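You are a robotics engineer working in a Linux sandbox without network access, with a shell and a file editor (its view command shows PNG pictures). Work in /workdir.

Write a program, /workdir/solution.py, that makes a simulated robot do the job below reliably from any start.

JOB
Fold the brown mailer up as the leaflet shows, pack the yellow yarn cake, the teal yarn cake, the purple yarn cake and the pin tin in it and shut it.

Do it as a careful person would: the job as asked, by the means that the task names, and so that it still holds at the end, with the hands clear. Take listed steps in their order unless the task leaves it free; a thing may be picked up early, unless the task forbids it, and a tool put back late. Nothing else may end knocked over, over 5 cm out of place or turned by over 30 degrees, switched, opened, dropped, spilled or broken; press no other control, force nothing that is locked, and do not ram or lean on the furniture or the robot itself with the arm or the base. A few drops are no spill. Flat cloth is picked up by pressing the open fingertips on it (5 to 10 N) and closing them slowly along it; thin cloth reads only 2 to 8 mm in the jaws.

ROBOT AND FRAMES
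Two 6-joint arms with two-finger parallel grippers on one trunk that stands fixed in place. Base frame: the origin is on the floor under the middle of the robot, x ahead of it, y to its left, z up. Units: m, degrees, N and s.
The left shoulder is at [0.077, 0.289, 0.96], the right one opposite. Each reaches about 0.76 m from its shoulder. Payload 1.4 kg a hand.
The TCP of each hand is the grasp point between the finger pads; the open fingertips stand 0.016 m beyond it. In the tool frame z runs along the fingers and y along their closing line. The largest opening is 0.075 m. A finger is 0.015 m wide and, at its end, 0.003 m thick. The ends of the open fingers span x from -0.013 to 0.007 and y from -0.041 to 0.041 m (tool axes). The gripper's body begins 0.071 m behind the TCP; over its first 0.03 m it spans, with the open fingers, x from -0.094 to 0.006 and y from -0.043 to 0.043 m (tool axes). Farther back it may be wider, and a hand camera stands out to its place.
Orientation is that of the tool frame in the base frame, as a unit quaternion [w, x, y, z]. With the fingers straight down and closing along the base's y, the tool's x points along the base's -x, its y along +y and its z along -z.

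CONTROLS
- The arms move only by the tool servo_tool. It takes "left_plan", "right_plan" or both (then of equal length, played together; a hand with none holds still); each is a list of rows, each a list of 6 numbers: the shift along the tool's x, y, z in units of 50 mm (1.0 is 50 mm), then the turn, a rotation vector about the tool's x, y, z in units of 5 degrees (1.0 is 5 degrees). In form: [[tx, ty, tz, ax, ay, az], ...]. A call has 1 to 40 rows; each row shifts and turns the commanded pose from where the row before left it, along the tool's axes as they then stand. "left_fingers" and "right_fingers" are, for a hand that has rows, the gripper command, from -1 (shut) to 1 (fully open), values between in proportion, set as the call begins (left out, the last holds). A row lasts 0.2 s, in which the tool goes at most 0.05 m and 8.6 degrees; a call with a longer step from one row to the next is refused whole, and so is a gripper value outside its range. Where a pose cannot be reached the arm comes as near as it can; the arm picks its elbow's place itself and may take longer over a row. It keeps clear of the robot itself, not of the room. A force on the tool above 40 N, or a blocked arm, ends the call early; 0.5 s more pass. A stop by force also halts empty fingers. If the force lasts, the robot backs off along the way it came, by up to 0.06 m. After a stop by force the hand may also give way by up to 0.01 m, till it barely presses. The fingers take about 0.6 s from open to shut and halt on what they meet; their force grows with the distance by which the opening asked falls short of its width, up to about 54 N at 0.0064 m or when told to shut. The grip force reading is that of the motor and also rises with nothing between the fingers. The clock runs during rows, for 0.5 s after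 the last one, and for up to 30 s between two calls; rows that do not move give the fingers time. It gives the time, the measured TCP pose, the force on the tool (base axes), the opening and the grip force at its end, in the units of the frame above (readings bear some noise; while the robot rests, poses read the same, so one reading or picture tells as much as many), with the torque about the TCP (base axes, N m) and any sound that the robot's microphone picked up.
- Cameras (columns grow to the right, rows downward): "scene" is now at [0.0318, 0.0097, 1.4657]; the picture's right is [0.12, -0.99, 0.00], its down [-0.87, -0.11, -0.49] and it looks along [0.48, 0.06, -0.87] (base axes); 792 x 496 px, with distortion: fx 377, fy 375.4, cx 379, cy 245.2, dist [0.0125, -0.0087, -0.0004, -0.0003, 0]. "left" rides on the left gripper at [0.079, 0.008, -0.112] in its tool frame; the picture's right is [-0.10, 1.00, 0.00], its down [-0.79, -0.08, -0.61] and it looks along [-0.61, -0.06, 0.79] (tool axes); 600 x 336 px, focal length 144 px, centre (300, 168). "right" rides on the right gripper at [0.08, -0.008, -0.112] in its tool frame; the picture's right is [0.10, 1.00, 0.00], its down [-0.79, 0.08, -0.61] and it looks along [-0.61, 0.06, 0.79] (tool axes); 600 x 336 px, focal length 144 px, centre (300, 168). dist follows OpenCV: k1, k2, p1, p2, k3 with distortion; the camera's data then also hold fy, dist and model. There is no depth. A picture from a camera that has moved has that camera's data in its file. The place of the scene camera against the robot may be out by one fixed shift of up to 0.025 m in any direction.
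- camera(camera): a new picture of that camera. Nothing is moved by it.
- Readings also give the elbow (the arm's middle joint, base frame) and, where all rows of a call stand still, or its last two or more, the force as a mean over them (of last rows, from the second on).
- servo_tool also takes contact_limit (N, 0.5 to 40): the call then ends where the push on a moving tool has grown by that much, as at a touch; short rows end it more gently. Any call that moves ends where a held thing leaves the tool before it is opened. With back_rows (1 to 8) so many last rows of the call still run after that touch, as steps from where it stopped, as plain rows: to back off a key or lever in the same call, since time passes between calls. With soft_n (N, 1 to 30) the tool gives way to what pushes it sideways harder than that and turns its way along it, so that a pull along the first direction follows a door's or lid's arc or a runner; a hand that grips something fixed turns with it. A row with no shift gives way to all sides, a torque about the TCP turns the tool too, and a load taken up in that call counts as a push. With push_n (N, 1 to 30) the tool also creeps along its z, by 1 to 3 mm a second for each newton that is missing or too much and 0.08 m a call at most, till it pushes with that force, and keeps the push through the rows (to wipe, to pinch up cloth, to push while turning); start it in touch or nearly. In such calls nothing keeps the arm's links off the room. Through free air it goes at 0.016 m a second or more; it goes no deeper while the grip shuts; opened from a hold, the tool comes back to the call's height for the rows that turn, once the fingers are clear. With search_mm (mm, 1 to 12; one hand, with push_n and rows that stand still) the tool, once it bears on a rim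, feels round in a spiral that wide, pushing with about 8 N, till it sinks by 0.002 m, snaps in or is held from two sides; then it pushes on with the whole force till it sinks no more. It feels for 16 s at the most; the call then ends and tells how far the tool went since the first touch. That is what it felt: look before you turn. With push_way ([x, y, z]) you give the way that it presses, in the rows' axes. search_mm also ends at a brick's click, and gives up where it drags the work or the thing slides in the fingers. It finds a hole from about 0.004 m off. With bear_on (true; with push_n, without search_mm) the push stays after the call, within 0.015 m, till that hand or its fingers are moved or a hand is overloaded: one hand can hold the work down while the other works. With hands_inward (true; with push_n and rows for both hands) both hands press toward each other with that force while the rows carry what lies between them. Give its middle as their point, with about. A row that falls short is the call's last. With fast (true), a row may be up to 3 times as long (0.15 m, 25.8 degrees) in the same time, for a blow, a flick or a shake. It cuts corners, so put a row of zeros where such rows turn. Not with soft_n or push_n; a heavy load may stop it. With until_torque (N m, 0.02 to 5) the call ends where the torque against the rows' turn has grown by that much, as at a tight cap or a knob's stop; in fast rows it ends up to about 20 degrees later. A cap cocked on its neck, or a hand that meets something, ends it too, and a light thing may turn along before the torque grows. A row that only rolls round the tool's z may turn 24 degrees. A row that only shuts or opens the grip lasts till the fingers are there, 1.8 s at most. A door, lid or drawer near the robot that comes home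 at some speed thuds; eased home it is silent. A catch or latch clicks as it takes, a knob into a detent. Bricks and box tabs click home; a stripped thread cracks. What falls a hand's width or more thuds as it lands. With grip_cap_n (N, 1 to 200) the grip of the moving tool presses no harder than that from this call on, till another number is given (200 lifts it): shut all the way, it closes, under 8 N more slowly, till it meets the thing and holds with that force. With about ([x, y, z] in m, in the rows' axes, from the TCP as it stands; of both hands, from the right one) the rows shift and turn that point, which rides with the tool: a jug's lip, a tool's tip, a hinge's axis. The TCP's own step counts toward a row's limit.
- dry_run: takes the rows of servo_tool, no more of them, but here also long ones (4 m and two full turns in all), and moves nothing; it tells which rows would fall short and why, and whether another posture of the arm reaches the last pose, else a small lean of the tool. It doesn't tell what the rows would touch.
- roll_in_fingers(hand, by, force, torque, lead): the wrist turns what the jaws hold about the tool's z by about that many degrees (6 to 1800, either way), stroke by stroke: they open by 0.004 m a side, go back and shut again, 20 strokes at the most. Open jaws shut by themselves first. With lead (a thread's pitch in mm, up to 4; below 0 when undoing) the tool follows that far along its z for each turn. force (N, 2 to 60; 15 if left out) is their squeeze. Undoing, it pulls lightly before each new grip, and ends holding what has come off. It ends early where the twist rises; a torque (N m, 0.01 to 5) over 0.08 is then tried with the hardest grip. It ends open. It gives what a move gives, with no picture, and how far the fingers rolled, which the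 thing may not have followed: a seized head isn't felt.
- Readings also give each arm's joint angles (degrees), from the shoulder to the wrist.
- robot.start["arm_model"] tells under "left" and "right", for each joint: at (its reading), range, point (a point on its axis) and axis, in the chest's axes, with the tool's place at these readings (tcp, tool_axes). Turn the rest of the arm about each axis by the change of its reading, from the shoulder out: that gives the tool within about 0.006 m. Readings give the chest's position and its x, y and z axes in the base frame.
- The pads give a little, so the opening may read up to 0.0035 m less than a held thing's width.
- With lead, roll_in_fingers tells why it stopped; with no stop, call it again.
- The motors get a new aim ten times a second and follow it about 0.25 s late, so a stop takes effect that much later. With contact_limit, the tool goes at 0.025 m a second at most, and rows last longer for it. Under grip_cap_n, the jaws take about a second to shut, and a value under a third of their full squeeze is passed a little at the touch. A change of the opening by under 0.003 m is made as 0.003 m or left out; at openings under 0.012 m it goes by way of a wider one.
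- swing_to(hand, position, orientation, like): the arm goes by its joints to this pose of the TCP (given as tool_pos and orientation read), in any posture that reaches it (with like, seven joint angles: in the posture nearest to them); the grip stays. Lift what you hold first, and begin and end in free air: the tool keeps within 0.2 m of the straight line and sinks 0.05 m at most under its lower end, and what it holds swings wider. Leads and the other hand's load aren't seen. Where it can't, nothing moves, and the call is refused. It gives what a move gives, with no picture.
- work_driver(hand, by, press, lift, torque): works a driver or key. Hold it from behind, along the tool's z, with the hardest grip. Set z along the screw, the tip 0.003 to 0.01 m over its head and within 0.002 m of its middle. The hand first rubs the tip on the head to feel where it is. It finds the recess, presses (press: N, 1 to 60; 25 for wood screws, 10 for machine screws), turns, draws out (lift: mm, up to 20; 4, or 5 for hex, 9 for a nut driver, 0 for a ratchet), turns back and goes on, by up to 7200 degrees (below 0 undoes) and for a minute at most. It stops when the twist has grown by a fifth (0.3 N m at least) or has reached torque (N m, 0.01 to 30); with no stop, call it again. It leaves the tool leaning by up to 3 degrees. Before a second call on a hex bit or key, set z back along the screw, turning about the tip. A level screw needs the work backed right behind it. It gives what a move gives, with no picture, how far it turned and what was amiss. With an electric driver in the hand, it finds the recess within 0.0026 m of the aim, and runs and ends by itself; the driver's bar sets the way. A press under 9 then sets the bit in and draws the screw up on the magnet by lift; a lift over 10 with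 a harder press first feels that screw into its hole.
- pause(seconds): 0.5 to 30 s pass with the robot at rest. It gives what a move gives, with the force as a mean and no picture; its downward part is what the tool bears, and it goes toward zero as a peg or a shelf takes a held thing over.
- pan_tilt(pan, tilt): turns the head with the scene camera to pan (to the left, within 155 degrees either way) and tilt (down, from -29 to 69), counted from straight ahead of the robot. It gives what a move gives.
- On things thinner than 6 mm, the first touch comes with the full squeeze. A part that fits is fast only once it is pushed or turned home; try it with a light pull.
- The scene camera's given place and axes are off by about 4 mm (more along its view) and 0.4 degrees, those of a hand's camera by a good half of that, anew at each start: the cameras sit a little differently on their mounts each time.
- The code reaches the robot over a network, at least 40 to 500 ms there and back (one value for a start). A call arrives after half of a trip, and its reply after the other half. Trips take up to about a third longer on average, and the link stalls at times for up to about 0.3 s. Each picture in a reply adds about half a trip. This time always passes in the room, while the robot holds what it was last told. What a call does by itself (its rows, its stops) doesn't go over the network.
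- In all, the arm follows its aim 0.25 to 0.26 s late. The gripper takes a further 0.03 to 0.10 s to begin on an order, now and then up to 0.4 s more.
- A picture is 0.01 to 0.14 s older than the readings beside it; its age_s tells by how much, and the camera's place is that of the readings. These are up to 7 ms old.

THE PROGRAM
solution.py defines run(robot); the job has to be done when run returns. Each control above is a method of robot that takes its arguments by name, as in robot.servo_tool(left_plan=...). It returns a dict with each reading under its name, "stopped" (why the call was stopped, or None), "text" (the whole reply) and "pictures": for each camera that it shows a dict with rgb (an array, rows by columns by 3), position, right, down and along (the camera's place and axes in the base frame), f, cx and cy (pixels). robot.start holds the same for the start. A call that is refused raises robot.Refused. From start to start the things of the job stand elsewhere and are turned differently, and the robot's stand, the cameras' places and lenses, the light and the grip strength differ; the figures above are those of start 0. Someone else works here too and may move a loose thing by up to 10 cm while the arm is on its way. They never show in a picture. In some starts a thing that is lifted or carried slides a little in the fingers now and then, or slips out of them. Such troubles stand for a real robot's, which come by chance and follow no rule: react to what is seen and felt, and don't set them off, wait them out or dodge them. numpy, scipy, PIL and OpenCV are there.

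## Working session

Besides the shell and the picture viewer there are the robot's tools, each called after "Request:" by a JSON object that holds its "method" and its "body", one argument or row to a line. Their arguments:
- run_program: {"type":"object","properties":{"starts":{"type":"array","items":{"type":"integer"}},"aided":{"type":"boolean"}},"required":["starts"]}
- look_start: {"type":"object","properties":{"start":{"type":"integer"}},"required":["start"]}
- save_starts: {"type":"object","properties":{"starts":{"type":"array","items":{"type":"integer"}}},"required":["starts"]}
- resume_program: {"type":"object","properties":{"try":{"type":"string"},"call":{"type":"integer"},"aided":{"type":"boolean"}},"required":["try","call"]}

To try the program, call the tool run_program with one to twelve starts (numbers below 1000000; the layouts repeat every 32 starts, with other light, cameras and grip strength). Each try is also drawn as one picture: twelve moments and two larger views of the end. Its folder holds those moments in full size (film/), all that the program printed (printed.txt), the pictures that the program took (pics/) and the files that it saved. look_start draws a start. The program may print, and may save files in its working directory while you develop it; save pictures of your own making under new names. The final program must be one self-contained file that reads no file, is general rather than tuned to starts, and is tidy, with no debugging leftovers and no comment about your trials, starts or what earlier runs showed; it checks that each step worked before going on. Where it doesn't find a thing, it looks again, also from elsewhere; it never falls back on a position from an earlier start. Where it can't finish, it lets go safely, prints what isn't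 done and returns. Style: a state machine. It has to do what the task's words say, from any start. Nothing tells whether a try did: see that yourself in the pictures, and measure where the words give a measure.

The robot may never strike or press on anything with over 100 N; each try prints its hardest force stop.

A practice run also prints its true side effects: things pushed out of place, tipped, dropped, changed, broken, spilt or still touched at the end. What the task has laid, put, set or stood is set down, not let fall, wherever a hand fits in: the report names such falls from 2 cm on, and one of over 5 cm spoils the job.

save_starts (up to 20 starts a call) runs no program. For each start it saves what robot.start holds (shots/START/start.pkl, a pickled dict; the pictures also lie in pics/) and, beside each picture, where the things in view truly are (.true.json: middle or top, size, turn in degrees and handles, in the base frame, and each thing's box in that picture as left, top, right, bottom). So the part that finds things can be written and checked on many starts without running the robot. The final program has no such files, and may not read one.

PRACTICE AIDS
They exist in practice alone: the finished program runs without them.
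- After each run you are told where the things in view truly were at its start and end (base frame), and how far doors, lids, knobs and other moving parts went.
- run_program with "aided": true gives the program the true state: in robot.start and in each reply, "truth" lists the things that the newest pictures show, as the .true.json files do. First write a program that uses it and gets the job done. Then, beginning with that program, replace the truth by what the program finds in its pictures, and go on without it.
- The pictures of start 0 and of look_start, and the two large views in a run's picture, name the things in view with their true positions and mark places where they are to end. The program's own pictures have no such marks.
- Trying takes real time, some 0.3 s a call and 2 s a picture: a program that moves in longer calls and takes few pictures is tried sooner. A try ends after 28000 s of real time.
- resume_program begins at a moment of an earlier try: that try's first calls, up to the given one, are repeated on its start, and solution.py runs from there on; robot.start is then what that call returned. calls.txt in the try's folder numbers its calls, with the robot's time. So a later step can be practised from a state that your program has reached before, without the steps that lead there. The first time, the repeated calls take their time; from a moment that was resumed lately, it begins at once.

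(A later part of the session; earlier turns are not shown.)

```bash
cd /workdir; cat src/e_table.py
```

```text
# ---------------------------------------------------------------- the table and what stands on it

# Areas in the box frame (x from, x to, y from, y to): the mailer's own, and those that the hands need low down.
TRAY_AREA = [(-107, 107, -144, 144), (-54, 54, -212, 212)]
BLANK_AREA = TRAY_AREA + [(107, 205, -131, 131), (107, 258, -85, 85)]
BLANK_ROOM = BLANK_AREA + [(-10, 35, -228, 228), (107, 230, -283, 0), (-125, -107, -64, 37)]
TRAY_ROOM = TRAY_AREA + [(-68, 91, -315, 315), (-191, -107, -117, 0), (54, 190, -195, 195)]
HANDY = vec(390, -20, 0)   # the mailer's place (x, y, yaw) at which both hands reach all of it best
PIVOT = vec(45, 0, 0)      # the point of the blank about which it turns in the least room
TRUNK = vec(155, 880)      # the robot's own body reaches so far forward and so high
HULL = vec(*[(x, y, z) for x in (-94, 7) for y in (-47, 47) for z in (-71, -111)],
           *[(102, y, z) for y in (-22, 22) for z in (-125, -153)],
           *[(x, y, -190) for x in (-86, -2) for y in (-42, 42)])  # corners of the hand, from the fingertips


def seen_from(places, points):
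    """Points of the table in the box frame, for each of these places of the mailer."""
    places, points = np.reshape(places, (-1, 1, 3)), np.asarray(points)
    local = (points[..., 0] - places[..., 0] + 1j * (points[..., 1] - places[..., 1])) * np.exp(-1j * RAD * places[..., 2])
    return local.real, local.imag


def apart(points, places, areas):
    """How far each point is from the nearest of the areas, with the mailer at any of the places (below 0: inside)."""
    x, y = seen_from(places, points)
    beyond = np.array([(np.maximum(x0 - x, x - x1), np.maximum(y0 - y, y - y1)) for x0, x1, y0, y1 in areas])
    return (np.linalg.norm(np.maximum(beyond, 0), axis=1) + np.minimum(beyond.max(1), 0)).min((0, 1))


class Site:
    """The table's edges, the leaflet that leans back on its stand, and where the things to be packed stand."""

    def __init__(self, table, edges, leaflet):
        self.table = table
        self.front, self.right = edges
        self.corner, self.axes = leaflet[0], rz(leaflet[1])
        self.things = {}
        self.packed = []

    def inland(self, points):
        return np.minimum(points[..., 0] - self.front, points[..., 1] - self.right)

    def off_leaflet(self, points):
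        depth, width, height = np.moveaxis((points - self.corner) @ self.axes, -1, 0)
        return np.maximum((0.7 * height - depth) / 1.22, -width)

    def stand(self):
        """Points along the two sides of the leaflet's stand that face the work."""
        steps = np.arange(0, 300, 20)[:, None]
        return self.corner + np.r_[steps * self.axes[:, 1], steps[:10] * self.axes[:, 0]]

    def others(self, name=None):
        return np.array([foot for other, foot in self.things.items() if other != name] + [vec(0, 0, 0)])

    def headroom(self, pose):
        """How far the hand keeps from the leaflet and the robot's body."""
        hull = pose[0] + HULL @ pose[1].T
        return min(self.off_leaflet(np.r_[hull, [pose[0]]]).min(), (hull[:, ::2] - TRUNK).max(1).min() - 20)

    def work_place(self, flat):
        """The handiest place for the mailer at which it, and the left hand behind it, keep off the leaflet."""
        xs, ys = (range(350, 401, 5), range(-130, -19, 5)) if flat else (range(380, 401, 2), [HANDY[1]])
        areas = BLANK_AREA if flat else TRAY_AREA + [(0, 80, 0, 300)]

        def cost(place):
            crowding = max(0, 12 - apart(self.stand(), place, areas).min()) + max(0, self.front + 66 - place[0])
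            return np.abs(place - HANDY) @ (1, 0.7, 0) + 20 * crowding

        return min((vec(x, y, 0) for x in xs for y in ys), key=cost)

    def route(self, start, goal, areas):
        """One or two legs, each a row of places, that lead the mailer round the leaflet to its goal."""
        first, last = (vec(x, y, wrap(yaw)) + rz(yaw) @ PIVOT for x, y, yaw in (start, goal))
        trunk = vec(*[(TRUNK[0] + 15, y) for y in range(-450, 300, 30)])
        gap = min(11, apart(self.stand(), [start, goal], areas).min()) - 3

        def legs(*bends):
            ways = [np.linspace(a, b, 9) for a, b in zip((first, *bends), (*bends, last))]
            return [way - [rz(yaw) @ PIVOT for yaw in way[:, 2]] for way in ways]

        def cost(route):
            places = np.concatenate(route)
            return (np.linalg.norm(np.diff(places, axis=0) * (1, 1, 2), axis=1).sum() + 40 * len(route)
                    + 40 * max(0, gap - apart(self.stand(), places, areas).min())
                    + 3 * max(0, -apart(trunk, places[2:], areas).min())
                    + 60 * np.sum(apart(self.others(), places, areas) < RADIUS + 8))

        return min([legs()] + [legs(vec(x, y, yaw)) for x in range(360, 481, 20) for y in range(-220, 61, 20)
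                               for yaw in np.linspace(first[2], last[2], 5)], key=cost)


# ---------------------------------------------------------------- carrying things

LEAN = 25  # a thing is held with the hand leaning so far, as it has to lean over the tray's wall


def around(foot, name, axes, up=UP):
    """The pose in which the fingers' ends lie along the upper part of a round thing that stands at foot."""
    return foot + up * max(THINGS[name][0] - 9, 13) + axes[:, 2] * 8, axes


def best_grip(rig, hand, name, foot, lean=LEAN):
    """The grip on a thing at this place that keeps clear of its neighbours, the leaflet and the robot, or None."""
    def merit(toward):
        place, axes = grip = around(foot, name, stance(hand, lean, toward, toward))
        fingers = place + vec(*[(x, y, z) for x, z in ((0, 0), (-25, -22), (-45, -45)) for y in (-38, 38)]) @ axes.T
        offsets = fingers[:, None] - rig.site.others(name)
        neighbours = np.maximum(np.linalg.norm(offsets[..., :2], axis=-1) - RADIUS - 7, offsets[..., 2] - 30).min()
        return min(neighbours, rig.site.headroom(grip), rig.site.headroom(above(grip, 60)), 15) - 0.03 * abs(toward - 50)

    for toward in sorted(range(-60, 151, 15), key=merit, reverse=True):
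        grip = around(foot, name, stance(hand, lean, toward, toward))
        if merit(toward) > -2 and reaches(rig, hand, [grip, above(grip, 60)]):
            return grip
    return None


def nearer_hand(foot):
    return "left" if foot[1] > 0 else "right"


def free_spot(rig, hand, name, room, lean):
    """The nearest place out of the way at which this hand can set a thing down and pack it from later, or None."""
    site, source = rig.site, rig.site.things[name]
    spots = vec(*[(x, y, site.table) for x in range(240, 641, 10) for y in range(-480, 501, 10)])
    spots = spots[(site.inland(spots) > 30) & (site.off_leaflet(spots) > 45) & (room(spots) > RADIUS + 14)
                  & (np.linalg.norm(spots[:, None] - site.others(name), axis=-1).min(1) > 70)
                  & (SIDE[hand] * spots[:, 1] > 0)]
    order = np.argsort(np.linalg.norm(spots - source, axis=1) + np.abs(spots[:, 0] - 400) / 3 - 3 * np.minimum(room(spots), 55))
    for spot in spots[order[:60]]:
        if all(best_grip(rig, hand, name, spot, angle) for angle in {lean, LEAN}):
            return spot
    return None


def locate(rig, *names):
    """Find these things anywhere on the table: with the head camera, and failing that with the hands' cameras."""
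    missing = set(names)
    for view in itertools.chain(glances(rig), overviews(rig)) if missing else ():
        for name in sorted(missing):
            foot = find_thing(view, rig.belief, rig.site, name)
            if foot is not None:
                rig.site.things[name] = foot
                missing.remove(name)
        if not missing:
            break
    if missing:
        raise Failure(f"the {min(missing)} is not to be seen")


def take(rig, hand, name, lean=LEAN):
    """Hover over a thing, see with the hand's camera that it is still there, and grip it."""
    site = rig.site
    for _ in range(3):
        expected = site.things[name]
        grip = best_grip(rig, hand, name, expected, lean)
        if grip is None:
            raise Failure(f"the {hand} hand cannot get at the {name}")
        rig.move({hand: above(grip, 70)}, {hand: 70}, step=30, hold=3, grip_cap_n=200)
        del site.things[name]
        foot = find_thing(rig.view(hand), rig.belief, site, name, expected, (130, 130))
        if foot is None:
            break
        site.things[name] = foot
        if np.linalg.norm(foot - expected) < 12:
            grip = around(foot, name, grip[1])
            rig.move({hand: [above(grip, 40), grip]}, step=10)
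            rig.settle([hand], 1.5, 2)
            rig.move({hand: grip}, {hand: 0}, hold=8, grip_cap_n=6)
            if not holds(rig, hand):
                break
            rig.carried = hand, name, grip
            return grip
    raise Failure(f"the {name} was not where the hand went for it")


def holds(rig, hand):
    return 22 < rig.width(hand) < 52


def haul(rig, path, **options):
    """Move the hand that carries a thing, and make sure that it still has it."""
    hand, name, _ = rig.carried
    rig.move({hand: path}, **options)
    if not holds(rig, hand):
        raise Failure(f"the {name} slipped from the fingers")


def low_way(rig, goal):
    """Poses that take the carried thing to just above the goal, no higher than the things on the way call for."""
    _, name, grip = rig.carried
    line = np.linspace(grip[0], goal[0], 30)[:, None, :2]
    height = 10 if np.linalg.norm(line - rig.site.others(name)[:, :2], axis=-1).min() > 62 else 40
    return [above(grip, height), above(goal, height)]


def set_down(rig, pose, spare=18):
    """Lower the carried thing until it stands, open the fingers by so much and raise them."""
    hand = rig.carried[0]
    haul(rig, [above(pose, 2), (*pose, -0.8 * UP)], step=8, least=2)
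    rig.carried = None
    rig.move({hand: pose}, {hand: rig.width(hand) + spare}, hold=3, grip_cap_n=200)
    rig.move({hand: above(pose, 60)}, step=15, hold=0)


def put_aside(rig, name, room):
    """Carry a thing out of the way; where its own side of the table has no room, pass it to the other hand."""
    site, hand = rig.site, nearer_hand(rig.site.things[name])
    for hand in (hand, OTHER[hand]):
        lean = next((lean for lean in (LEAN, 35, 45, 15) if best_grip(rig, hand, name, site.things[name], lean)), None)
        if lean is not None:
            break
    else:
        raise Failure(f"neither hand can get at the {name}")
    spot = free_spot(rig, hand, name, room, lean)
    if spot is None:
        spot = passing_spot(rig, hand, name, lean)
    goal = best_grip(rig, hand, name, spot, lean)
    take(rig, hand, name, lean)
    haul(rig, low_way(rig, goal), step=20)
    set_down(rig, goal)
    site.things[name] = spot
    park(rig, hand)


def passing_spot(rig, hand, name, lean):
    """A place just over the table's middle, on the flat blank if need be, that both hands reach."""
    site = rig.site
    for x in (400, 340, 460):
        spot = sided(hand, x, -20, site.table)
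        spot[2] += CARD * (apart([spot], rig.belief["box"], BLANK_AREA)[0] < RADIUS / 2)
        if (not rig.creased and np.linalg.norm(site.others(name) - spot, axis=1).min() > 70
                and best_grip(rig, hand, name, spot, lean) and best_grip(rig, OTHER[hand], name, spot)):
            return spot
    raise Failure(f"there is no room to put the {name} aside")


# ---------------------------------------------------------------- sliding the mailer

BLANK_GRIPS = [(x, s * y) for x, y in ((0, 180), (0, 125), (80, 115), (-80, 115), (165, 100), (0, 55), (160, 45), (235, 50))
               for s in (1, -1)]


def pressing(rig, hand, grip, places, stances):
    """Poses in which the shut fingers ride on this point of the mailer through these places, or None."""
    points = [vec(x, y, rig.site.table + CARD) + rz(yaw) @ vec(*grip, 0) for x, y, yaw in places]
    for axes in stances if rig.site.inland(np.array(points)).min() > 10 else ():
        poses = [touching(point, UP, axes) for point in points]
        if min(map(rig.site.headroom, poses)) > 0 and reaches(rig, hand, [above(poses[0], 50), poses[-1], above(poses[-1], 50)]):
            return poses
    return None


def sliding_paths(rig, places):
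    """For each hand a path on the mailer: far apart on the flat blank, on the floor once its walls are bent."""
    options = {}
    for hand in HANDS:
        if rig.creased:
            grips, stances = [(-5, SIDE[hand] * 60)], [rz(places[0][2]) @ stance(hand, 30, 90, 90)]
        else:
            grips, stances = BLANK_GRIPS, [stance(hand, 15, 90), stance(hand, 25, 45), stance(hand, 35, 45)]
        options[hand] = [path for grip in grips if (path := pressing(rig, hand, grip, places, stances))]

    def merit(pair):
        left, right = (np.array([pose[0] for pose in path]) for path in pair)
        awkward = sum(np.abs(path[:, 0] - 400).max() for path in (left, right)) + np.abs(left + right)[:, 1].max()
        return min(np.linalg.norm(left[0] - right[0]), 260) - awkward / 4 - 20 * max(0, 140 - (left - right)[:, 1].min())

    pairs = list(itertools.product(options["left"], options["right"]))
    if not pairs or not rig.creased and merit(max(pairs, key=merit)) < 0:
        return None
    return dict(zip(HANDS, max(pairs, key=merit)))


def slide(rig, leg):
    """Press both hands on the mailer and take it along this leg, as far as they can follow it in one stroke."""
    for count in (9, 7, 5, 3):
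        places = leg[:count:2]
        if (count == 3 or abs(places[-1][2] - places[0][2]) < 50) and (paths := sliding_paths(rig, places)):
            break
    else:
        raise Failure("the hands cannot get at the mailer to slide it")
    press, drag = -7 * UP, dict.fromkeys(HANDS, 4.0)
    rig.move({hand: above(paths[hand][0], 50) for hand in HANDS}, dict.fromkeys(HANDS, 0), step=30, grip_cap_n=200)
    rig.move({hand: [above(paths[hand][0], 1), (*paths[hand][0], press)] for hand in HANDS}, step=10, least=3, hold=0)
    for i in range(1, len(places)):
        ways = {hand: paths[hand][i][0] - paths[hand][i - 1][0] for hand in HANDS}
        ways = {hand: way / max(np.linalg.norm(way), 1) for hand, way in ways.items()}
        rig.move({hand: (*paths[hand][i], press + drag[hand] * ways[hand]) for hand in HANDS}, step=10, least=2, hold=0)
        for hand in HANDS:
            drag[hand] = np.clip(drag[hand] + rig.miss(hand) @ ways[hand] / 5, 1, 12)
    rig.move({hand: [rig.tip(hand), above(rig.tip(hand), 70)] for hand in HANDS}, step=20, least=2, hold=0)
    park(rig, *HANDS)
    rig.belief.reset(WHERE["box"], places[-1], (6, 6, 2))


def arrange(rig, flat):
    """Get the mailer to its work place, with the things out of its way and out of the hands' way."""
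    site = rig.site
    areas, tray_place = BLANK_AREA if flat else TRAY_AREA, site.work_place(False)
    goal = site.work_place(True) if flat else tray_place
    tolerance = (12, 16, 4) if rig.creased else (6, 6, 2.5)
    for _ in range(16):
        look(rig)
        for name in site.things:
            foot = find_thing(rig.seen, rig.belief, site, name, site.things[name], (130, 130))
            site.things[name] = site.things[name] if foot is None else foot
        locate(rig, *set(THINGS) - set(site.things) - set(site.packed))
        place = rig.belief["box"] * (1, 1, 0) + (0, 0, wrap(rig.belief["box"][2]))
        legs = site.route(place, goal, areas) if np.any(np.abs(place - goal) > tolerance) else []
        if len(legs) > 1 and np.all(np.abs(legs[0][-1] - place) < (12, 12, 4)):
            del legs[0]

        def room(points):
            return np.min([apart(points, np.concatenate([[place], *legs]), areas), apart(points, tray_place, TRAY_ROOM),
                           apart(points, goal, BLANK_ROOM if flat else TRAY_ROOM)], axis=0)

        blocking = [name for name, foot in site.things.items() if room([foot])[0] < RADIUS + 5]
        if blocking:
            put_aside(rig, min(blocking, key=lambda name: room([site.things[name]])[0]), room)
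        elif legs:
            slide(rig, legs[0])
        else:
            return
    raise Failure("the mailer does not get to its work place")
```

```bash
cd /workdir; cat src/f_fold.py src/g_pack.py src/h_lid.py src/i_run.py
```

```text
# ---------------------------------------------------------------- folding the tray

STOP = 140  # a crease that is held here for some seconds springs back to about square
STIFF = {"front": 3.1, "back": 3.1, "lid": 2.8, "tuck": 2.6, "ear": 0.8, "wing": 1.1}  # N mm for a degree


def spring(stiffness, angle, rest=0):
    """The torque (N mm) with which a crease resists at this angle: it yields beyond some ten degrees."""
    return stiffness * max(0, min(angle - rest, 0.42 * angle + 6))


def bend(angles, name, angle, x, y, axes, rest=0, extra=0, opening=0, finger=None):
    """The aim at which a fingertip, on the outside of a panel at (x, y), holds its crease at this angle."""
    frame, shift = panel_frames({**angles, name: angle})[name]
    _, point, axis, _ = PANELS[name]
    radius = np.linalg.norm(np.cross(vec(x, y, CARD / 2) - point, axis))
    force = spring(STIFF[name.split()[-1]], angle, rest) / radius + extra
    return *touching(frame @ vec(x, y, 0) + shift, -frame[:, 2], axes, opening, finger), force * frame[:, 2]


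def check_crease(rig, name, least, *guesses):
    """Look how far a crease stays folded; it has to be at least so far."""
    angle = look(rig, *({name: guess} for guess in guesses))[name]
    if angle < least:
        raise Failure(f"the {name} stands at {angle:.0f} degrees only")


def pry(rig, hand, crease, outward, length, axes, tilt):
    """Raise a flat flap a little: one finger pins the card behind its crease, the other levers its edge up."""
    hinge, span = np.cross(outward, UP), length + 14
    level, wide = -132 / span, min(75, span + 8)
    corner = UP * 6.5 * abs(axes[2, 0])
    closing = axes[:, 1] * np.sign(axes[:, 1] @ outward)

    def aim(height, angle, opening, down=0, inward=0, share=0):
        lever, behind = turn(hinge * angle), 16 if opening > span else 14
        place = crease + UP * (CARD + height) - outward * behind + lever @ (corner + closing * opening / 2)
        return place, lever @ axes, np.r_[-down * UP - inward * outward, np.cross(outward * span * share / 2, down * UP)]

    work(rig, hand, aim(30, level, wide), wide, step=30)
    work(rig, hand, aim(6, level, wide), step=8)
    rig.settle([hand], 1, 3)
    work(rig, hand, [aim(0, level, wide, 4), aim(0, level, wide, 7)], step=3)
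    press = 22 if length > 45 else 13
    work(rig, hand, aim(0, level, span, press, 2.5, 0.6), 0, least=4, hold=6, grip_cap_n=1 + 0.3 * press)
    if rig.width(hand) > length - 3:
        work(rig, hand, aim(0, level + 2, span, press, 2.5, 1), least=3, hold=0)
        work(rig, hand, aim(0, tilt, span, press, 2.5, 1), step=10, hold=6)
    work(rig, hand, aim(25, tilt - 5, span), rig.width(hand) + 4, step=10, grip_cap_n=200)


def pry_flap(rig, hand, name):
    """Lift a flap's edge off the table, so that a finger gets under it later."""
    crease, outward, length, axes, tilt, least = {
        "front": ((-54, 35, 0), (-1, 0, 0), 52.5, stance(hand, 8, 90, 90), 40, 23),
        "wing": ((168, 87.2, 0), (0, 1, 0), 43.8, stance(hand, 30), 30, 9),
        "inner": ((0, 158.1, 0), (0, 1, 0), 50.4, stance(hand), 42, 10)}[name.split()[-1]]
    pry(rig, hand, sided(hand, *crease), sided(hand, *outward), length, axes, tilt)
    lift_off(rig, hand, 40)
    park(rig, hand)
    rig.creased = True
    check_crease(rig, name, least, tilt / 2, 0)


def raise_back(rig):
    """Scoop the lid up by its wing, which raises the back wall, and then crease that wall from behind."""
    hand, scoop = "right", stance("right", 62, 75, -15)

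    def under(x, y, z):
        return touching(sided(hand, x, y, z), UP, scoop, 72, -UP)

    def lifted(angle, radius, y=64):
        return bend({}, "back", angle, 54 + radius, -y, ry(-min(0.5 * angle, 40)) @ scoop, opening=72, finger=-UP)

    def pushed(angle, radius=46, y=68, toward=90, extra=0):
        return bend({}, "back", angle, 54 + radius, -y, stance(hand, 52, toward, toward - 90), 50, extra)

    rest = rig.belief.angles()["back"]
    hold_down(rig, "left", -25, 30, stance("left", 42, 0, 90))
    if rest < 30:
        work(rig, hand, under(150, 165, 40), 72, step=30)
        work(rig, hand, under(150, 143, 0.5), step=10)
        work(rig, hand, [under(150, 110, 0.5), (*under(148, 64, 1.5), sided(hand, 0, -1.5, 0))], step=6)
        rising = (10, 92), (25, 85), (40, 78), (57, 70), (75, 65), (90, 62), (105, 62)
        work(rig, hand, [lifted(*stage) for stage in rising], step=8, hold=10)
        work(rig, hand, [lifted(75, 65), lifted(50, 70)[:2], lifted(35, 80)[:2], lifted(35, 80, 150)[:2]], step=12)
    else:
        work(rig, hand, above(pushed(6, 95, 190, 80), 50), 0, step=30)
    work(rig, hand, pushed(6, 95, 160, 80), 0, step=12)
    work(rig, hand, [pushed(6, 95, toward=80), pushed(30, 65), pushed(55, 52)] +
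         [pushed(angle) for angle in (75, 90, 105, 120, STOP)], step=10)
    work(rig, hand, pushed(STOP, extra=3), least=3, hold=30)
    work(rig, hand, [pushed(120), pushed(100)[:2], pushed(65)[:2], pushed(55, 60, 170)[:2]], step=12)
    lift_off(rig, hand)
    lift_off(rig, "left")
    park(rig, *HANDS)
    check_crease(rig, "back", 62, 75, 50, 25, 0)


def swing_front(rig):
    """Pinch the front wall and turn it about its crease, as far as the raised lid leaves room for the hand."""
    hand, rest = "right", rig.belief.angles()["front"]
    first = max(60, rest + 10)
    inward, up = ry(first) @ UP, ry(first) @ vec(-1, 0, 0)
    edge = on_panel({"front": rest}, "front", -106.5, -58)
    depth = min(22, (edge[2] - 11) / up[2])
    across = depth * np.tan((first - rest) * RAD)

    def gripping(angle):
        return on_panel({"front": angle}, "front", depth - 106.5, -58), ry(angle - 90) @ stance(hand, 35, 90, 90)

    around, axes = edge + inward * (across / 2 + 3) - up * depth, gripping(first)[1]
    work(rig, hand, (around - axes[:, 2] * 55, axes), across + 24, step=30)
    work(rig, hand, (around, axes), step=8)
    rig.settle([hand], 2, 2)
    work(rig, hand, gripping(first), 0, least=4, hold=4, grip_cap_n=30)
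    work(rig, hand, [(*gripping(angle), -UP) for angle in (80, 95, 108)], step=15, hold=20)
    work(rig, hand, [gripping(angle) for angle in (90, 65)], step=15, hold=0)
    work(rig, hand, gripping(63), 24, grip_cap_n=200)
    lift_off(rig, hand)
    park(rig, hand)
    check_crease(rig, "front", 48, 60, 30)


def crease_front(rig):
    """Press the front wall over to its stop from outside."""
    hand = "right"

    def pushed(angle, extra=0):
        axes = stance(hand, 45, np.interp(angle, (60, 100), (55, 90)), 90)
        return bend({}, "front", angle, -96, -32, axes, 55, extra)

    work(rig, hand, above(pushed(38), 50), 0, step=30)
    hold_down(rig, "left", 10, 25, stance("left", 42, 90, 90))
    work(rig, hand, pushed(38), step=10)
    work(rig, hand, [pushed(angle) for angle in (60, 80, 100, 120, STOP)], step=8)
    work(rig, hand, pushed(STOP, extra=10), least=3, hold=50)
    work(rig, hand, [pushed(120), pushed(100)[:2], pushed(72)[:2]], step=12)
    lift_off(rig, hand)
    lift_off(rig, "left")
    park(rig, *HANDS)
    check_crease(rig, "front", 68, 80, 60)


def hold_front(rig, hand):
    """Pinch the front wall and press it on the table: that holds the mailer and keeps the wall upright."""
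    def grip(angle):
        return on_panel({"front": angle}, "front", -84, SIDE[hand] * 38), ry(angle - 90) @ stance(hand, 35, 90, 90)

    first = grip(rig.belief.angles()["front"])
    pinch(rig, hand, above(first, 55), first, 28, 20)
    work(rig, hand, (*grip(87), -8 * UP), least=3)
    look(rig, {"front": 87}, spread=2)


EAR_STANCES = {"front": (vec(38, 55, 90), vec(48, 100, 90)), "back": (vec(22, 62, -83), vec(31, 60, -74))}
EAR_PATH = ((-26, 18), (0, 18), (30, 18), (60, 18), (90, 18), (112, 18), (STOP, 17), (115, 16), (95, 16), (62, 16))


def push_flap(rig, hand, approach, aims, settle=False):
    """Fold a small flap over with the shut fingertips: the last three aims let it spring back."""
    work(rig, hand, [approach, aims[0]], 0, step=25)
    work(rig, hand, aims[1:-3], step=8, hold=0)
    if settle:
        rig.settle([hand], 1.5, 3)
    rig.reading = rig.robot.pause(seconds=5)
    work(rig, hand, aims[-3:], step=8)
    lift_off(rig, hand)


def fold_ears(rig, hand):
    """Fold both ears of one side in while the other hand holds the front wall."""
    hold_front(rig, OTHER[hand])
    for wall, way in (("back", 1), ("front", -1)):
        first, last = EAR_STANCES[wall]
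        aims = [bend(rig.belief.angles(), f"{hand} {wall} ear", angle, way * (54 + height), SIDE[hand] * 133,
                     stance(hand, *first + (last - first) * np.clip(angle / 90, 0, 1)),
                     rest=0 if i < 7 else 80, extra=wall == "front" and angle == STOP)
                for i, (angle, height) in enumerate(EAR_PATH)]
        push_flap(rig, hand, (aims[0][0] + sided(hand, -10 * (wall == "front"), 32, 38), aims[0][1]), aims)
    park(rig, hand)
    let_go(rig, OTHER[hand])
    rig.belief.expect({"front": 80, "back": rig.belief.angles()["back"] - 2}, 5)
    rig.belief.expect({hand + " front ear": 92}, 4)
    check_crease(rig, hand + " back ear", 60, 82, 40, 0)


def rolled(hand, outer, roll):
    """The creases of a side: the outer wall's, and the two at its top, which share the roll."""
    rim = np.interp(roll, (25, 90), (0, 35))
    return {hand + " outer": outer, hand + " rim": rim, hand + " inner": roll - rim}


def side_aim(hand, outer, roll, radius, tilt, lean, opening, finger, force=0.8):
    """The aim at which one fingertip holds the side so far rolled up, bearing on its inner wall."""
    frame, shift = panel_frames(rolled(hand, outer, roll))[hand + " inner"]
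    axes = rx(-SIDE[hand] * tilt) @ stance(hand, lean)
    place = frame @ sided(hand, 0, 158.1 + radius, 0) + shift
    return *touching(place, -frame[:, 2], axes, opening, sided(hand, 0, finger, 0)), force * frame[:, 2]


def raise_side(rig, hand, most):
    """Scoop a side up until its outer wall stands; it sinks back about half way."""
    def under(y, z):
        return touching(sided(hand, 0, y, z), UP, rx(-SIDE[hand] * 62) @ stance(hand, 18), 60, -UP)

    rising = (10, 22, 18), (25, 28, 18), (45, 36, 20), (68, 46, 24), (most, 56, 28)
    hold_front(rig, OTHER[hand])
    work(rig, hand, under(228, 40), 60, step=30)
    work(rig, hand, under(222, 1.5), step=10)
    work(rig, hand, under(190, 1.5), step=6)
    work(rig, hand, [side_aim(hand, outer, roll, 30, 62, lean, 60, 1) for outer, roll, lean in rising], step=8, hold=20)
    work(rig, hand, [side_aim(hand, outer, roll, 30, 62, 28, 60, 1, 0) for outer, roll in ((68, 46), (50, 38), (30, 30))],
         step=10)
    lift_off(rig, hand)
    park(rig, hand)
    let_go(rig, OTHER[hand])
    rig.belief.expect({"front": 80, hand + " inner": 23}, 5)
    check_crease(rig, hand + " outer", 32, 47, 20, 0)


def ear_grip(hand, back, ear=90):
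    """The pose in which the fingers pinch a folded back ear."""
    name = hand + " back ear"
    frame, shift = panel_frames({"back": back, name: ear})[name]
    square = panel_frames({"back": 90, name: 90})[name][0]
    return frame @ sided(hand, 84, 123, CARD / 2) + shift, frame @ square.T @ stance(hand, 48)


def hold_back_ear(rig, hand):
    """Pinch a back ear, which lets the hand hold the mailer down and draw the back wall upright."""
    angles = rig.belief.angles()
    grip = ear_grip(hand, angles["back"], angles[hand + " back ear"])
    pinch(rig, hand, above(grip, 60), grip, 30, 20)
    work(rig, hand, (*ear_grip(hand, 78), -7 * UP), least=3)
    look(rig, {"back": 78, hand + " back ear": 90}, spread=2)


def hold_side(rig, hand):
    """Pinch a finished side wall and press it on the table."""
    grip = sided(hand, -13, 94.8, 40), stance(hand, 57)
    pinch(rig, hand, [(grip[0] + vec(-35, 0, 60), grip[1]), (grip[0] + vec(-10, 0, 30), grip[1])], grip, 30, 15, 10)
    work(rig, hand, (*grip, -7 * UP), least=3)
    look(rig)


ROLL = [  # the outer wall's angle, the roll, the hand's tilt and lean, its opening
    [(40, 24, 50, 36, 48), (57, 24, 48, 38, 48), (75, 28, 42, 40, 48), (88, 45, 36, 42, 48), (89, 70, 30, 42, 48),
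     (90, 92, 22, 42, 48), (90, 108, 15, 42, 48)],
    [(90, 130, 8, 42, 40)], [(90, 148, 3, 42, 31)]]


def twist_aim(hand, twist, down, torque):
    """The aim of a pinch on the doubled side wall that is turned inwards by this angle.

    The outer pad bears on the wall's top while the inner fingertip drags the inner wall down.
    """
    sine, cosine, thick = np.sin(twist * RAD), np.cos(twist * RAD), 9.8
    axes = rx(SIDE[hand] * twist) @ stance(hand, 38)
    depth = (22 + thick * sine) / cosine
    opening = thick * cosine + depth * sine
    place = sided(hand, 0, 99.7 - thick, 57.6 - depth) + sided(hand, 0, cosine, sine) * opening / 2
    return place, axes, vec(0, 0, -down, SIDE[hand] * torque, 0, 0)


def roll_side(rig, hand, first):
    """Roll an inner wall over the ears, pinch the doubled wall and twist it till the tabs click into the floor."""
    holder, clicks = OTHER[hand], rig.clicks
    (hold_back_ear if first else hold_side)(rig, holder)
    start = side_aim(hand, 25, 24, 37, 50, 36, 48, -1)[:2]
    work(rig, hand, above(start, 60), 48, step=30)
    work(rig, hand, start, step=15)
    for stage in ROLL:
        work(rig, hand, [side_aim(hand, outer, roll, 37, tilt, lean, opening, -1, 2 if 40 < roll < 120 else 1)
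                         for outer, roll, tilt, lean, opening in stage], stage[-1][4], step=8, hold=3)
        if first and stage is ROLL[0]:
            work(rig, holder, (*ear_grip(holder, 89), -7 * UP), least=3)
    work(rig, hand, twist_aim(hand, 5, 2, 0), 22, least=4, hold=3)
    work(rig, hand, twist_aim(hand, 5, 6, 400), 0, hold=8, grip_cap_n=200)
    let_go(rig, holder)
    twists = (10, 1000), (17, 1500), (24, 1800), (32, 2000)
    work(rig, hand, [twist_aim(hand, twist, 12, torque) for twist, torque in twists], least=3, hold=30)
    work(rig, hand, twist_aim(hand, 26, 6, 600), 0, least=4, hold=3, grip_cap_n=15)
    work(rig, hand, twist_aim(hand, 10, 2, 0), 0, least=4, hold=1)
    work(rig, hand, twist_aim(hand, 5, 0, 0), 34, least=3, hold=1, grip_cap_n=200)
    lift_off(rig, hand)
    park(rig, hand)
    square = {f"{hand} {name}": 90 for name in ("front ear", "back ear", "outer", "rim", "inner")}
    angles = look(rig, {**square, "front": 89, "back": 89}, {**square, **rolled(hand, 60, 100), "front": 80, "back": 72},
                  spread=4)
    if rig.clicks == clicks or angles[hand + " outer"] < 78:
        raise Failure(f"the tabs of the {hand} wall did not click into the floor")


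# ---------------------------------------------------------------- packing

SLOTS = [(20, 57), (-3, 19), (20, -19), (-3, -57)]  # a zigzag that leaves room for the wings and the tuck flap


def slot_pose(hand, name, slot):
    """The hand keeps away from the lid by tipping what goes to the back of the tray."""
    tip = ry(-18 if slot[0] > 0 else -10)
    return around(vec(*slot, CARD + RADIUS * abs(tip[2, 0])), name, tip @ stance(hand, LEAN, 90, 90), tip[:, 2])


def pack(rig):
    """Put the thing that stands farthest to the left into the next free place of the tray."""
    site, slot = rig.site, SLOTS[len(rig.site.packed)]
    locate(rig, *set(THINGS) - set(site.packed))
    name = max(site.things, key=lambda name: site.things[name][1])
    hand = nearer_hand(site.things[name])
    if not best_grip(rig, hand, name, site.things[name]):
        put_aside(rig, name, lambda points: apart(points, rig.belief["box"], TRAY_ROOM))
    take(rig, hand, name)
    goal = slot_pose(hand, name, slot)
    short = goal[0] - vec(0, 5 * bool(site.packed), 0), goal[1]
    entry = around(sided(hand, -25, 205, 0), name, stance(hand, LEAN, 90, 90))
    entry, risen, over, low, goal = (aim[:2] for aim in placed(rig, [
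        entry, (entry[0] + UP * 72, goal[1]), above(short, 64), above(short, 3), goal]))
    haul(rig, low_way(rig, entry) + [risen, over], step=20)
    rig.settle([hand], 1.5, 2)
    haul(rig, low, step=8, hold=0)
    set_down(rig, goal, 7)
    rig.move({hand: (rig.goal[hand][0] + sided(hand, -30, 40, 40), goal[1])}, step=20, hold=0)
    park(rig, hand)
    del site.things[name]
    site.packed.append(name)


# ---------------------------------------------------------------- the lid

TRAY = {"front": 90, "back": 90, **{f"{hand} {name}": 90 for hand in HANDS
                                    for name in ("front ear", "back ear", "outer", "rim", "inner")}}
WING_PATH = (-20, 0, 30, 60, 90, 120, 153, 120, 95, 62)
STRADDLE = 36  # the opening in which the fingers keep the tuck flap folded under the lid


def tuck_aim(hand, lid, tuck, tilt, opening, finger, rest, radius=33, lean=38):
    """The aim at which the front (-1) or rear (1) fingertip holds the tuck flap, pushing towards the lid's hinge."""
    corner = on_panel({**TRAY, "lid": lid, "tuck": tuck}, "tuck", 211.5 + radius, 0, 0)
    axes = ry(-tilt) @ stance(hand, lean, 90, 90)
    place = corner + 6.5 * axes[:, 0] * np.sign(axes[2, 0]) - ry(-tilt)[:, 0] * finger * opening / 2
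    push = spring(STIFF["tuck"], tuck, rest) / (radius * np.sin(max(tuck, 40) * RAD)) * unit(vec(54, 0, 54.6) - corner)
    return place + sided(hand, 0, 10, 0), axes, push + ry(-lid) @ vec(-spring(STIFF["lid"], lid) / 100, 0, 0)


def tuck_pinch(hand, lid, tuck, opening=CARD):
    return tuck_aim(hand, lid, tuck, min(lid + tuck, 76), opening, 1, 0, 24, 46)


def pinch_tuck(rig, hand):
    angles = rig.belief.angles()
    grip = tuck_pinch(hand, angles["back"] + angles["lid"] - 90, angles["tuck"])[:2]
    pinch(rig, hand, above(grip, 50), grip, 40, 200)


def fold_wing(rig, hand):
    """Fold a wing of the upright lid forward while the other hand holds the lid by its tuck flap."""
    holder = OTHER[hand]
    pinch_tuck(rig, holder)
    work(rig, holder, (*tuck_pinch(holder, 0, 0)[:2], -6 * UP), least=3)
    first, last = vec(56, 88, 0), vec(53, 55, -35)
    aims = [bend(TRAY, hand + " wing", angle, 170, SIDE[hand] * 123,
                 stance(hand, *first + (last - first) * np.clip(angle / 90, 0, 1)), rest=0 if i < 7 else 80)
            for i, angle in enumerate(WING_PATH)]
    push_flap(rig, hand, (aims[0][0] + sided(hand, 0, 35, 0), aims[0][1]), aims, settle=True)
    park(rig, hand)
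    let_go(rig, holder)
    check_crease(rig, hand + " wing", 80, 88, 60, 20)


def crease_tuck(rig, hand):
    """Turn the pinched flap as far as the wrist goes, then ease the pinch and press on with the upper finger."""
    hold_side(rig, OTHER[hand])
    pinch_tuck(rig, hand)
    work(rig, hand, [(*tuck_pinch(hand, 1, tuck)[:2], vec(spring(STIFF["tuck"], tuck) / 104, 0, -2))
                     for tuck in (0, 30, 55, 75)], step=12)
    for tuck, opening in ((78, 3), (82, 8), (87, 14), (93, 21), (100, 28)):
        work(rig, hand, tuck_pinch(hand, 3, tuck, opening), opening if opening > CARD else 0, least=2, hold=1)
    work(rig, hand, tuck_pinch(hand, 3, 110, 28), step=6, hold=30)
    work(rig, hand, [tuck_aim(hand, 3, tuck, 76, 28, 1, 62, 24, 46) for tuck in (90, 70, 55)], step=8)
    place, axes = rig.goal[hand]
    rig.move({hand: [(place - axes[:, 2] * 50, axes), (place - axes[:, 2] * 50 + UP * 45, axes)]}, step=15)
    park(rig, hand)
    let_go(rig, OTHER[hand])
    check_crease(rig, "tuck", 50, 62, 30, 0)


def lid_aim(hand, lid, tilt, force):
    """The aim at which the rear fingertip presses the lid down."""
    corner = on_panel({**TRAY, "lid": lid}, "lid", 181, SIDE[hand] * 10, 0)
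    axes = ry(-tilt) @ stance(hand, 38, 90, 90)
    return corner + 6.5 * axes[:, 0] * np.sign(axes[2, 0]) - ry(-tilt)[:, 0] * STRADDLE / 2, axes, -force * UP


def shut_lid(rig, hand):
    """Roll the tuck flap under between the fingers, lower it behind the front wall and press the lid home."""
    hold_side(rig, OTHER[hand])
    first = tuck_aim(hand, 0, 50, -10, 46, -1, 62)
    work(rig, hand, above(first, 60), 46, step=30)
    work(rig, hand, first, step=8)
    rig.settle([hand], 1, 3)
    for lid, tuck, tilt in ((6, 65, -12), (7, 80, -14), (7, 97, -17), (8, 114, -20)):
        work(rig, hand, tuck_aim(hand, lid, tuck, tilt, 46, -1, 62), step=6)
    last = tuck_aim(hand, 9, 116, -20, STRADDLE, -1, 62)
    work(rig, hand, last, STRADDLE, hold=3)
    work(rig, hand, (*last[:2], -UP), least=3)
    let_go(rig, OTHER[hand])
    for lid in (25, 40, 55, 65, 74):
        work(rig, hand, (*tuck_aim(hand, lid, 118, lid - 31, STRADDLE, -1, 62)[:2], -1.5 * UP), step=8)
    for lid, tilt, force in ((75, 30, 1.5), (78, 15, 1.5), (84, 0, 2), (90, 0, 3), (91, 0, 8)):
        work(rig, hand, lid_aim(hand, lid, tilt, force), STRADDLE + 5, step=8)
    rig.reading = rig.robot.pause(seconds=8)
    work(rig, hand, lid_aim(hand, 90, 0, 0), least=3)
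    lift_off(rig, hand)
    park(rig, hand)
    check_crease(rig, "lid", 84, 90, 65, 40, 15)


# ---------------------------------------------------------------- the state machine

def resurvey(rig):
    """Read the table anew, now that the head camera's place is known well."""
    look(rig)
    leaflet = find_leaflet(rig.seen, rig.belief)
    if leaflet is None:
        raise Failure("the leaflet is not to be seen")
    rig.site = Site(rig.belief["table"][0], find_table(rig.seen, rig.belief), leaflet)


FLAT, RAISED = "flat", "raised"
STATES = {  # each state's need of the mailer's place, its action and the action's arguments
    "find the blank": (None, survey),
    "gauge the left arm": (None, calibrate, "left"),
    "gauge the right arm": (None, calibrate, "right"),
    "read the table": (None, resurvey),
    "gauge the left arm closely": (FLAT, calibrate, "left"),
    "gauge the right arm closely": (None, calibrate, "right"),
    "lift the front edge": (FLAT, pry_flap, "right", "front"),
    "lift the lid's edge": (FLAT, pry_flap, "right", "right wing"),
    "lift the right edge": (FLAT, pry_flap, "right", "right inner"),
    "lift the left edge": (FLAT, pry_flap, "left", "left inner"),
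    "raise the back wall": (FLAT, raise_back),
    "raise the front wall": (RAISED, swing_front),
    "crease the front wall": (RAISED, crease_front),
    "fold the right ears in": (RAISED, fold_ears, "right"),
    "fold the left ears in": (RAISED, fold_ears, "left"),
    "raise the left wall": (RAISED, raise_side, "left", 76),
    "raise the right wall": (RAISED, raise_side, "right", 88),
    "roll the right wall over": (RAISED, roll_side, "right", True),
    "roll the left wall over": (RAISED, roll_side, "left", False),
    **{f"pack the {count} thing": (RAISED, pack) for count in ("first", "second", "third", "fourth")},
    "fold the left wing": (RAISED, fold_wing, "left"),
    "fold the right wing": (RAISED, fold_wing, "right"),
    "fold the tuck flap": (RAISED, crease_tuck, "left"),
    "shut the lid": (RAISED, shut_lid, "left"),
}
TRIES = 4


def withdraw(rig):
    """Put down what is carried, take all push off, let go and park both hands."""
    if rig.carried and holds(rig, rig.carried[0]):
        hand, _, grip = rig.carried
        rig.goal[hand] = rig.tip(hand)
        haul(rig, [above(rig.tip(hand), 15), above(grip, max(40, rig.tip(hand)[0][2] - grip[0][2]))], step=15)
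        set_down(rig, grip)
    rig.carried = None
    for hand in HANDS:
        if np.linalg.norm(rig.tip(hand)[0] - parking(hand)[0]) > 30:
            rig.goal[hand] = rig.tip(hand)
            let_go(rig, hand, min(75, rig.width(hand) + 20))


def play(rig, todo):
    """Go through the states in order; one that fails is entered again once the hands are clear."""
    failures = 0
    while todo and failures < TRIES:
        need, action, *arguments = STATES[todo[0]]
        try:
            if failures:
                withdraw(rig)
            if need:
                arrange(rig, need == FLAT)
            action(rig, *arguments)
            todo, failures = todo[1:], 0
        except (Failure, rig.robot.Refused) as trouble:
            print(f"Could not {todo[0]}: {trouble}")
            failures += 1
    if todo:
        try:
            withdraw(rig)
        except (Failure, rig.robot.Refused) as trouble:
            print(f"Could not take the hands away: {trouble}")
        print("Not done: " + "; ".join(todo))
    else:
        print("The mailer is folded, packed and shut.")


def run(robot):
    play(Rig(robot), list(STATES))
```

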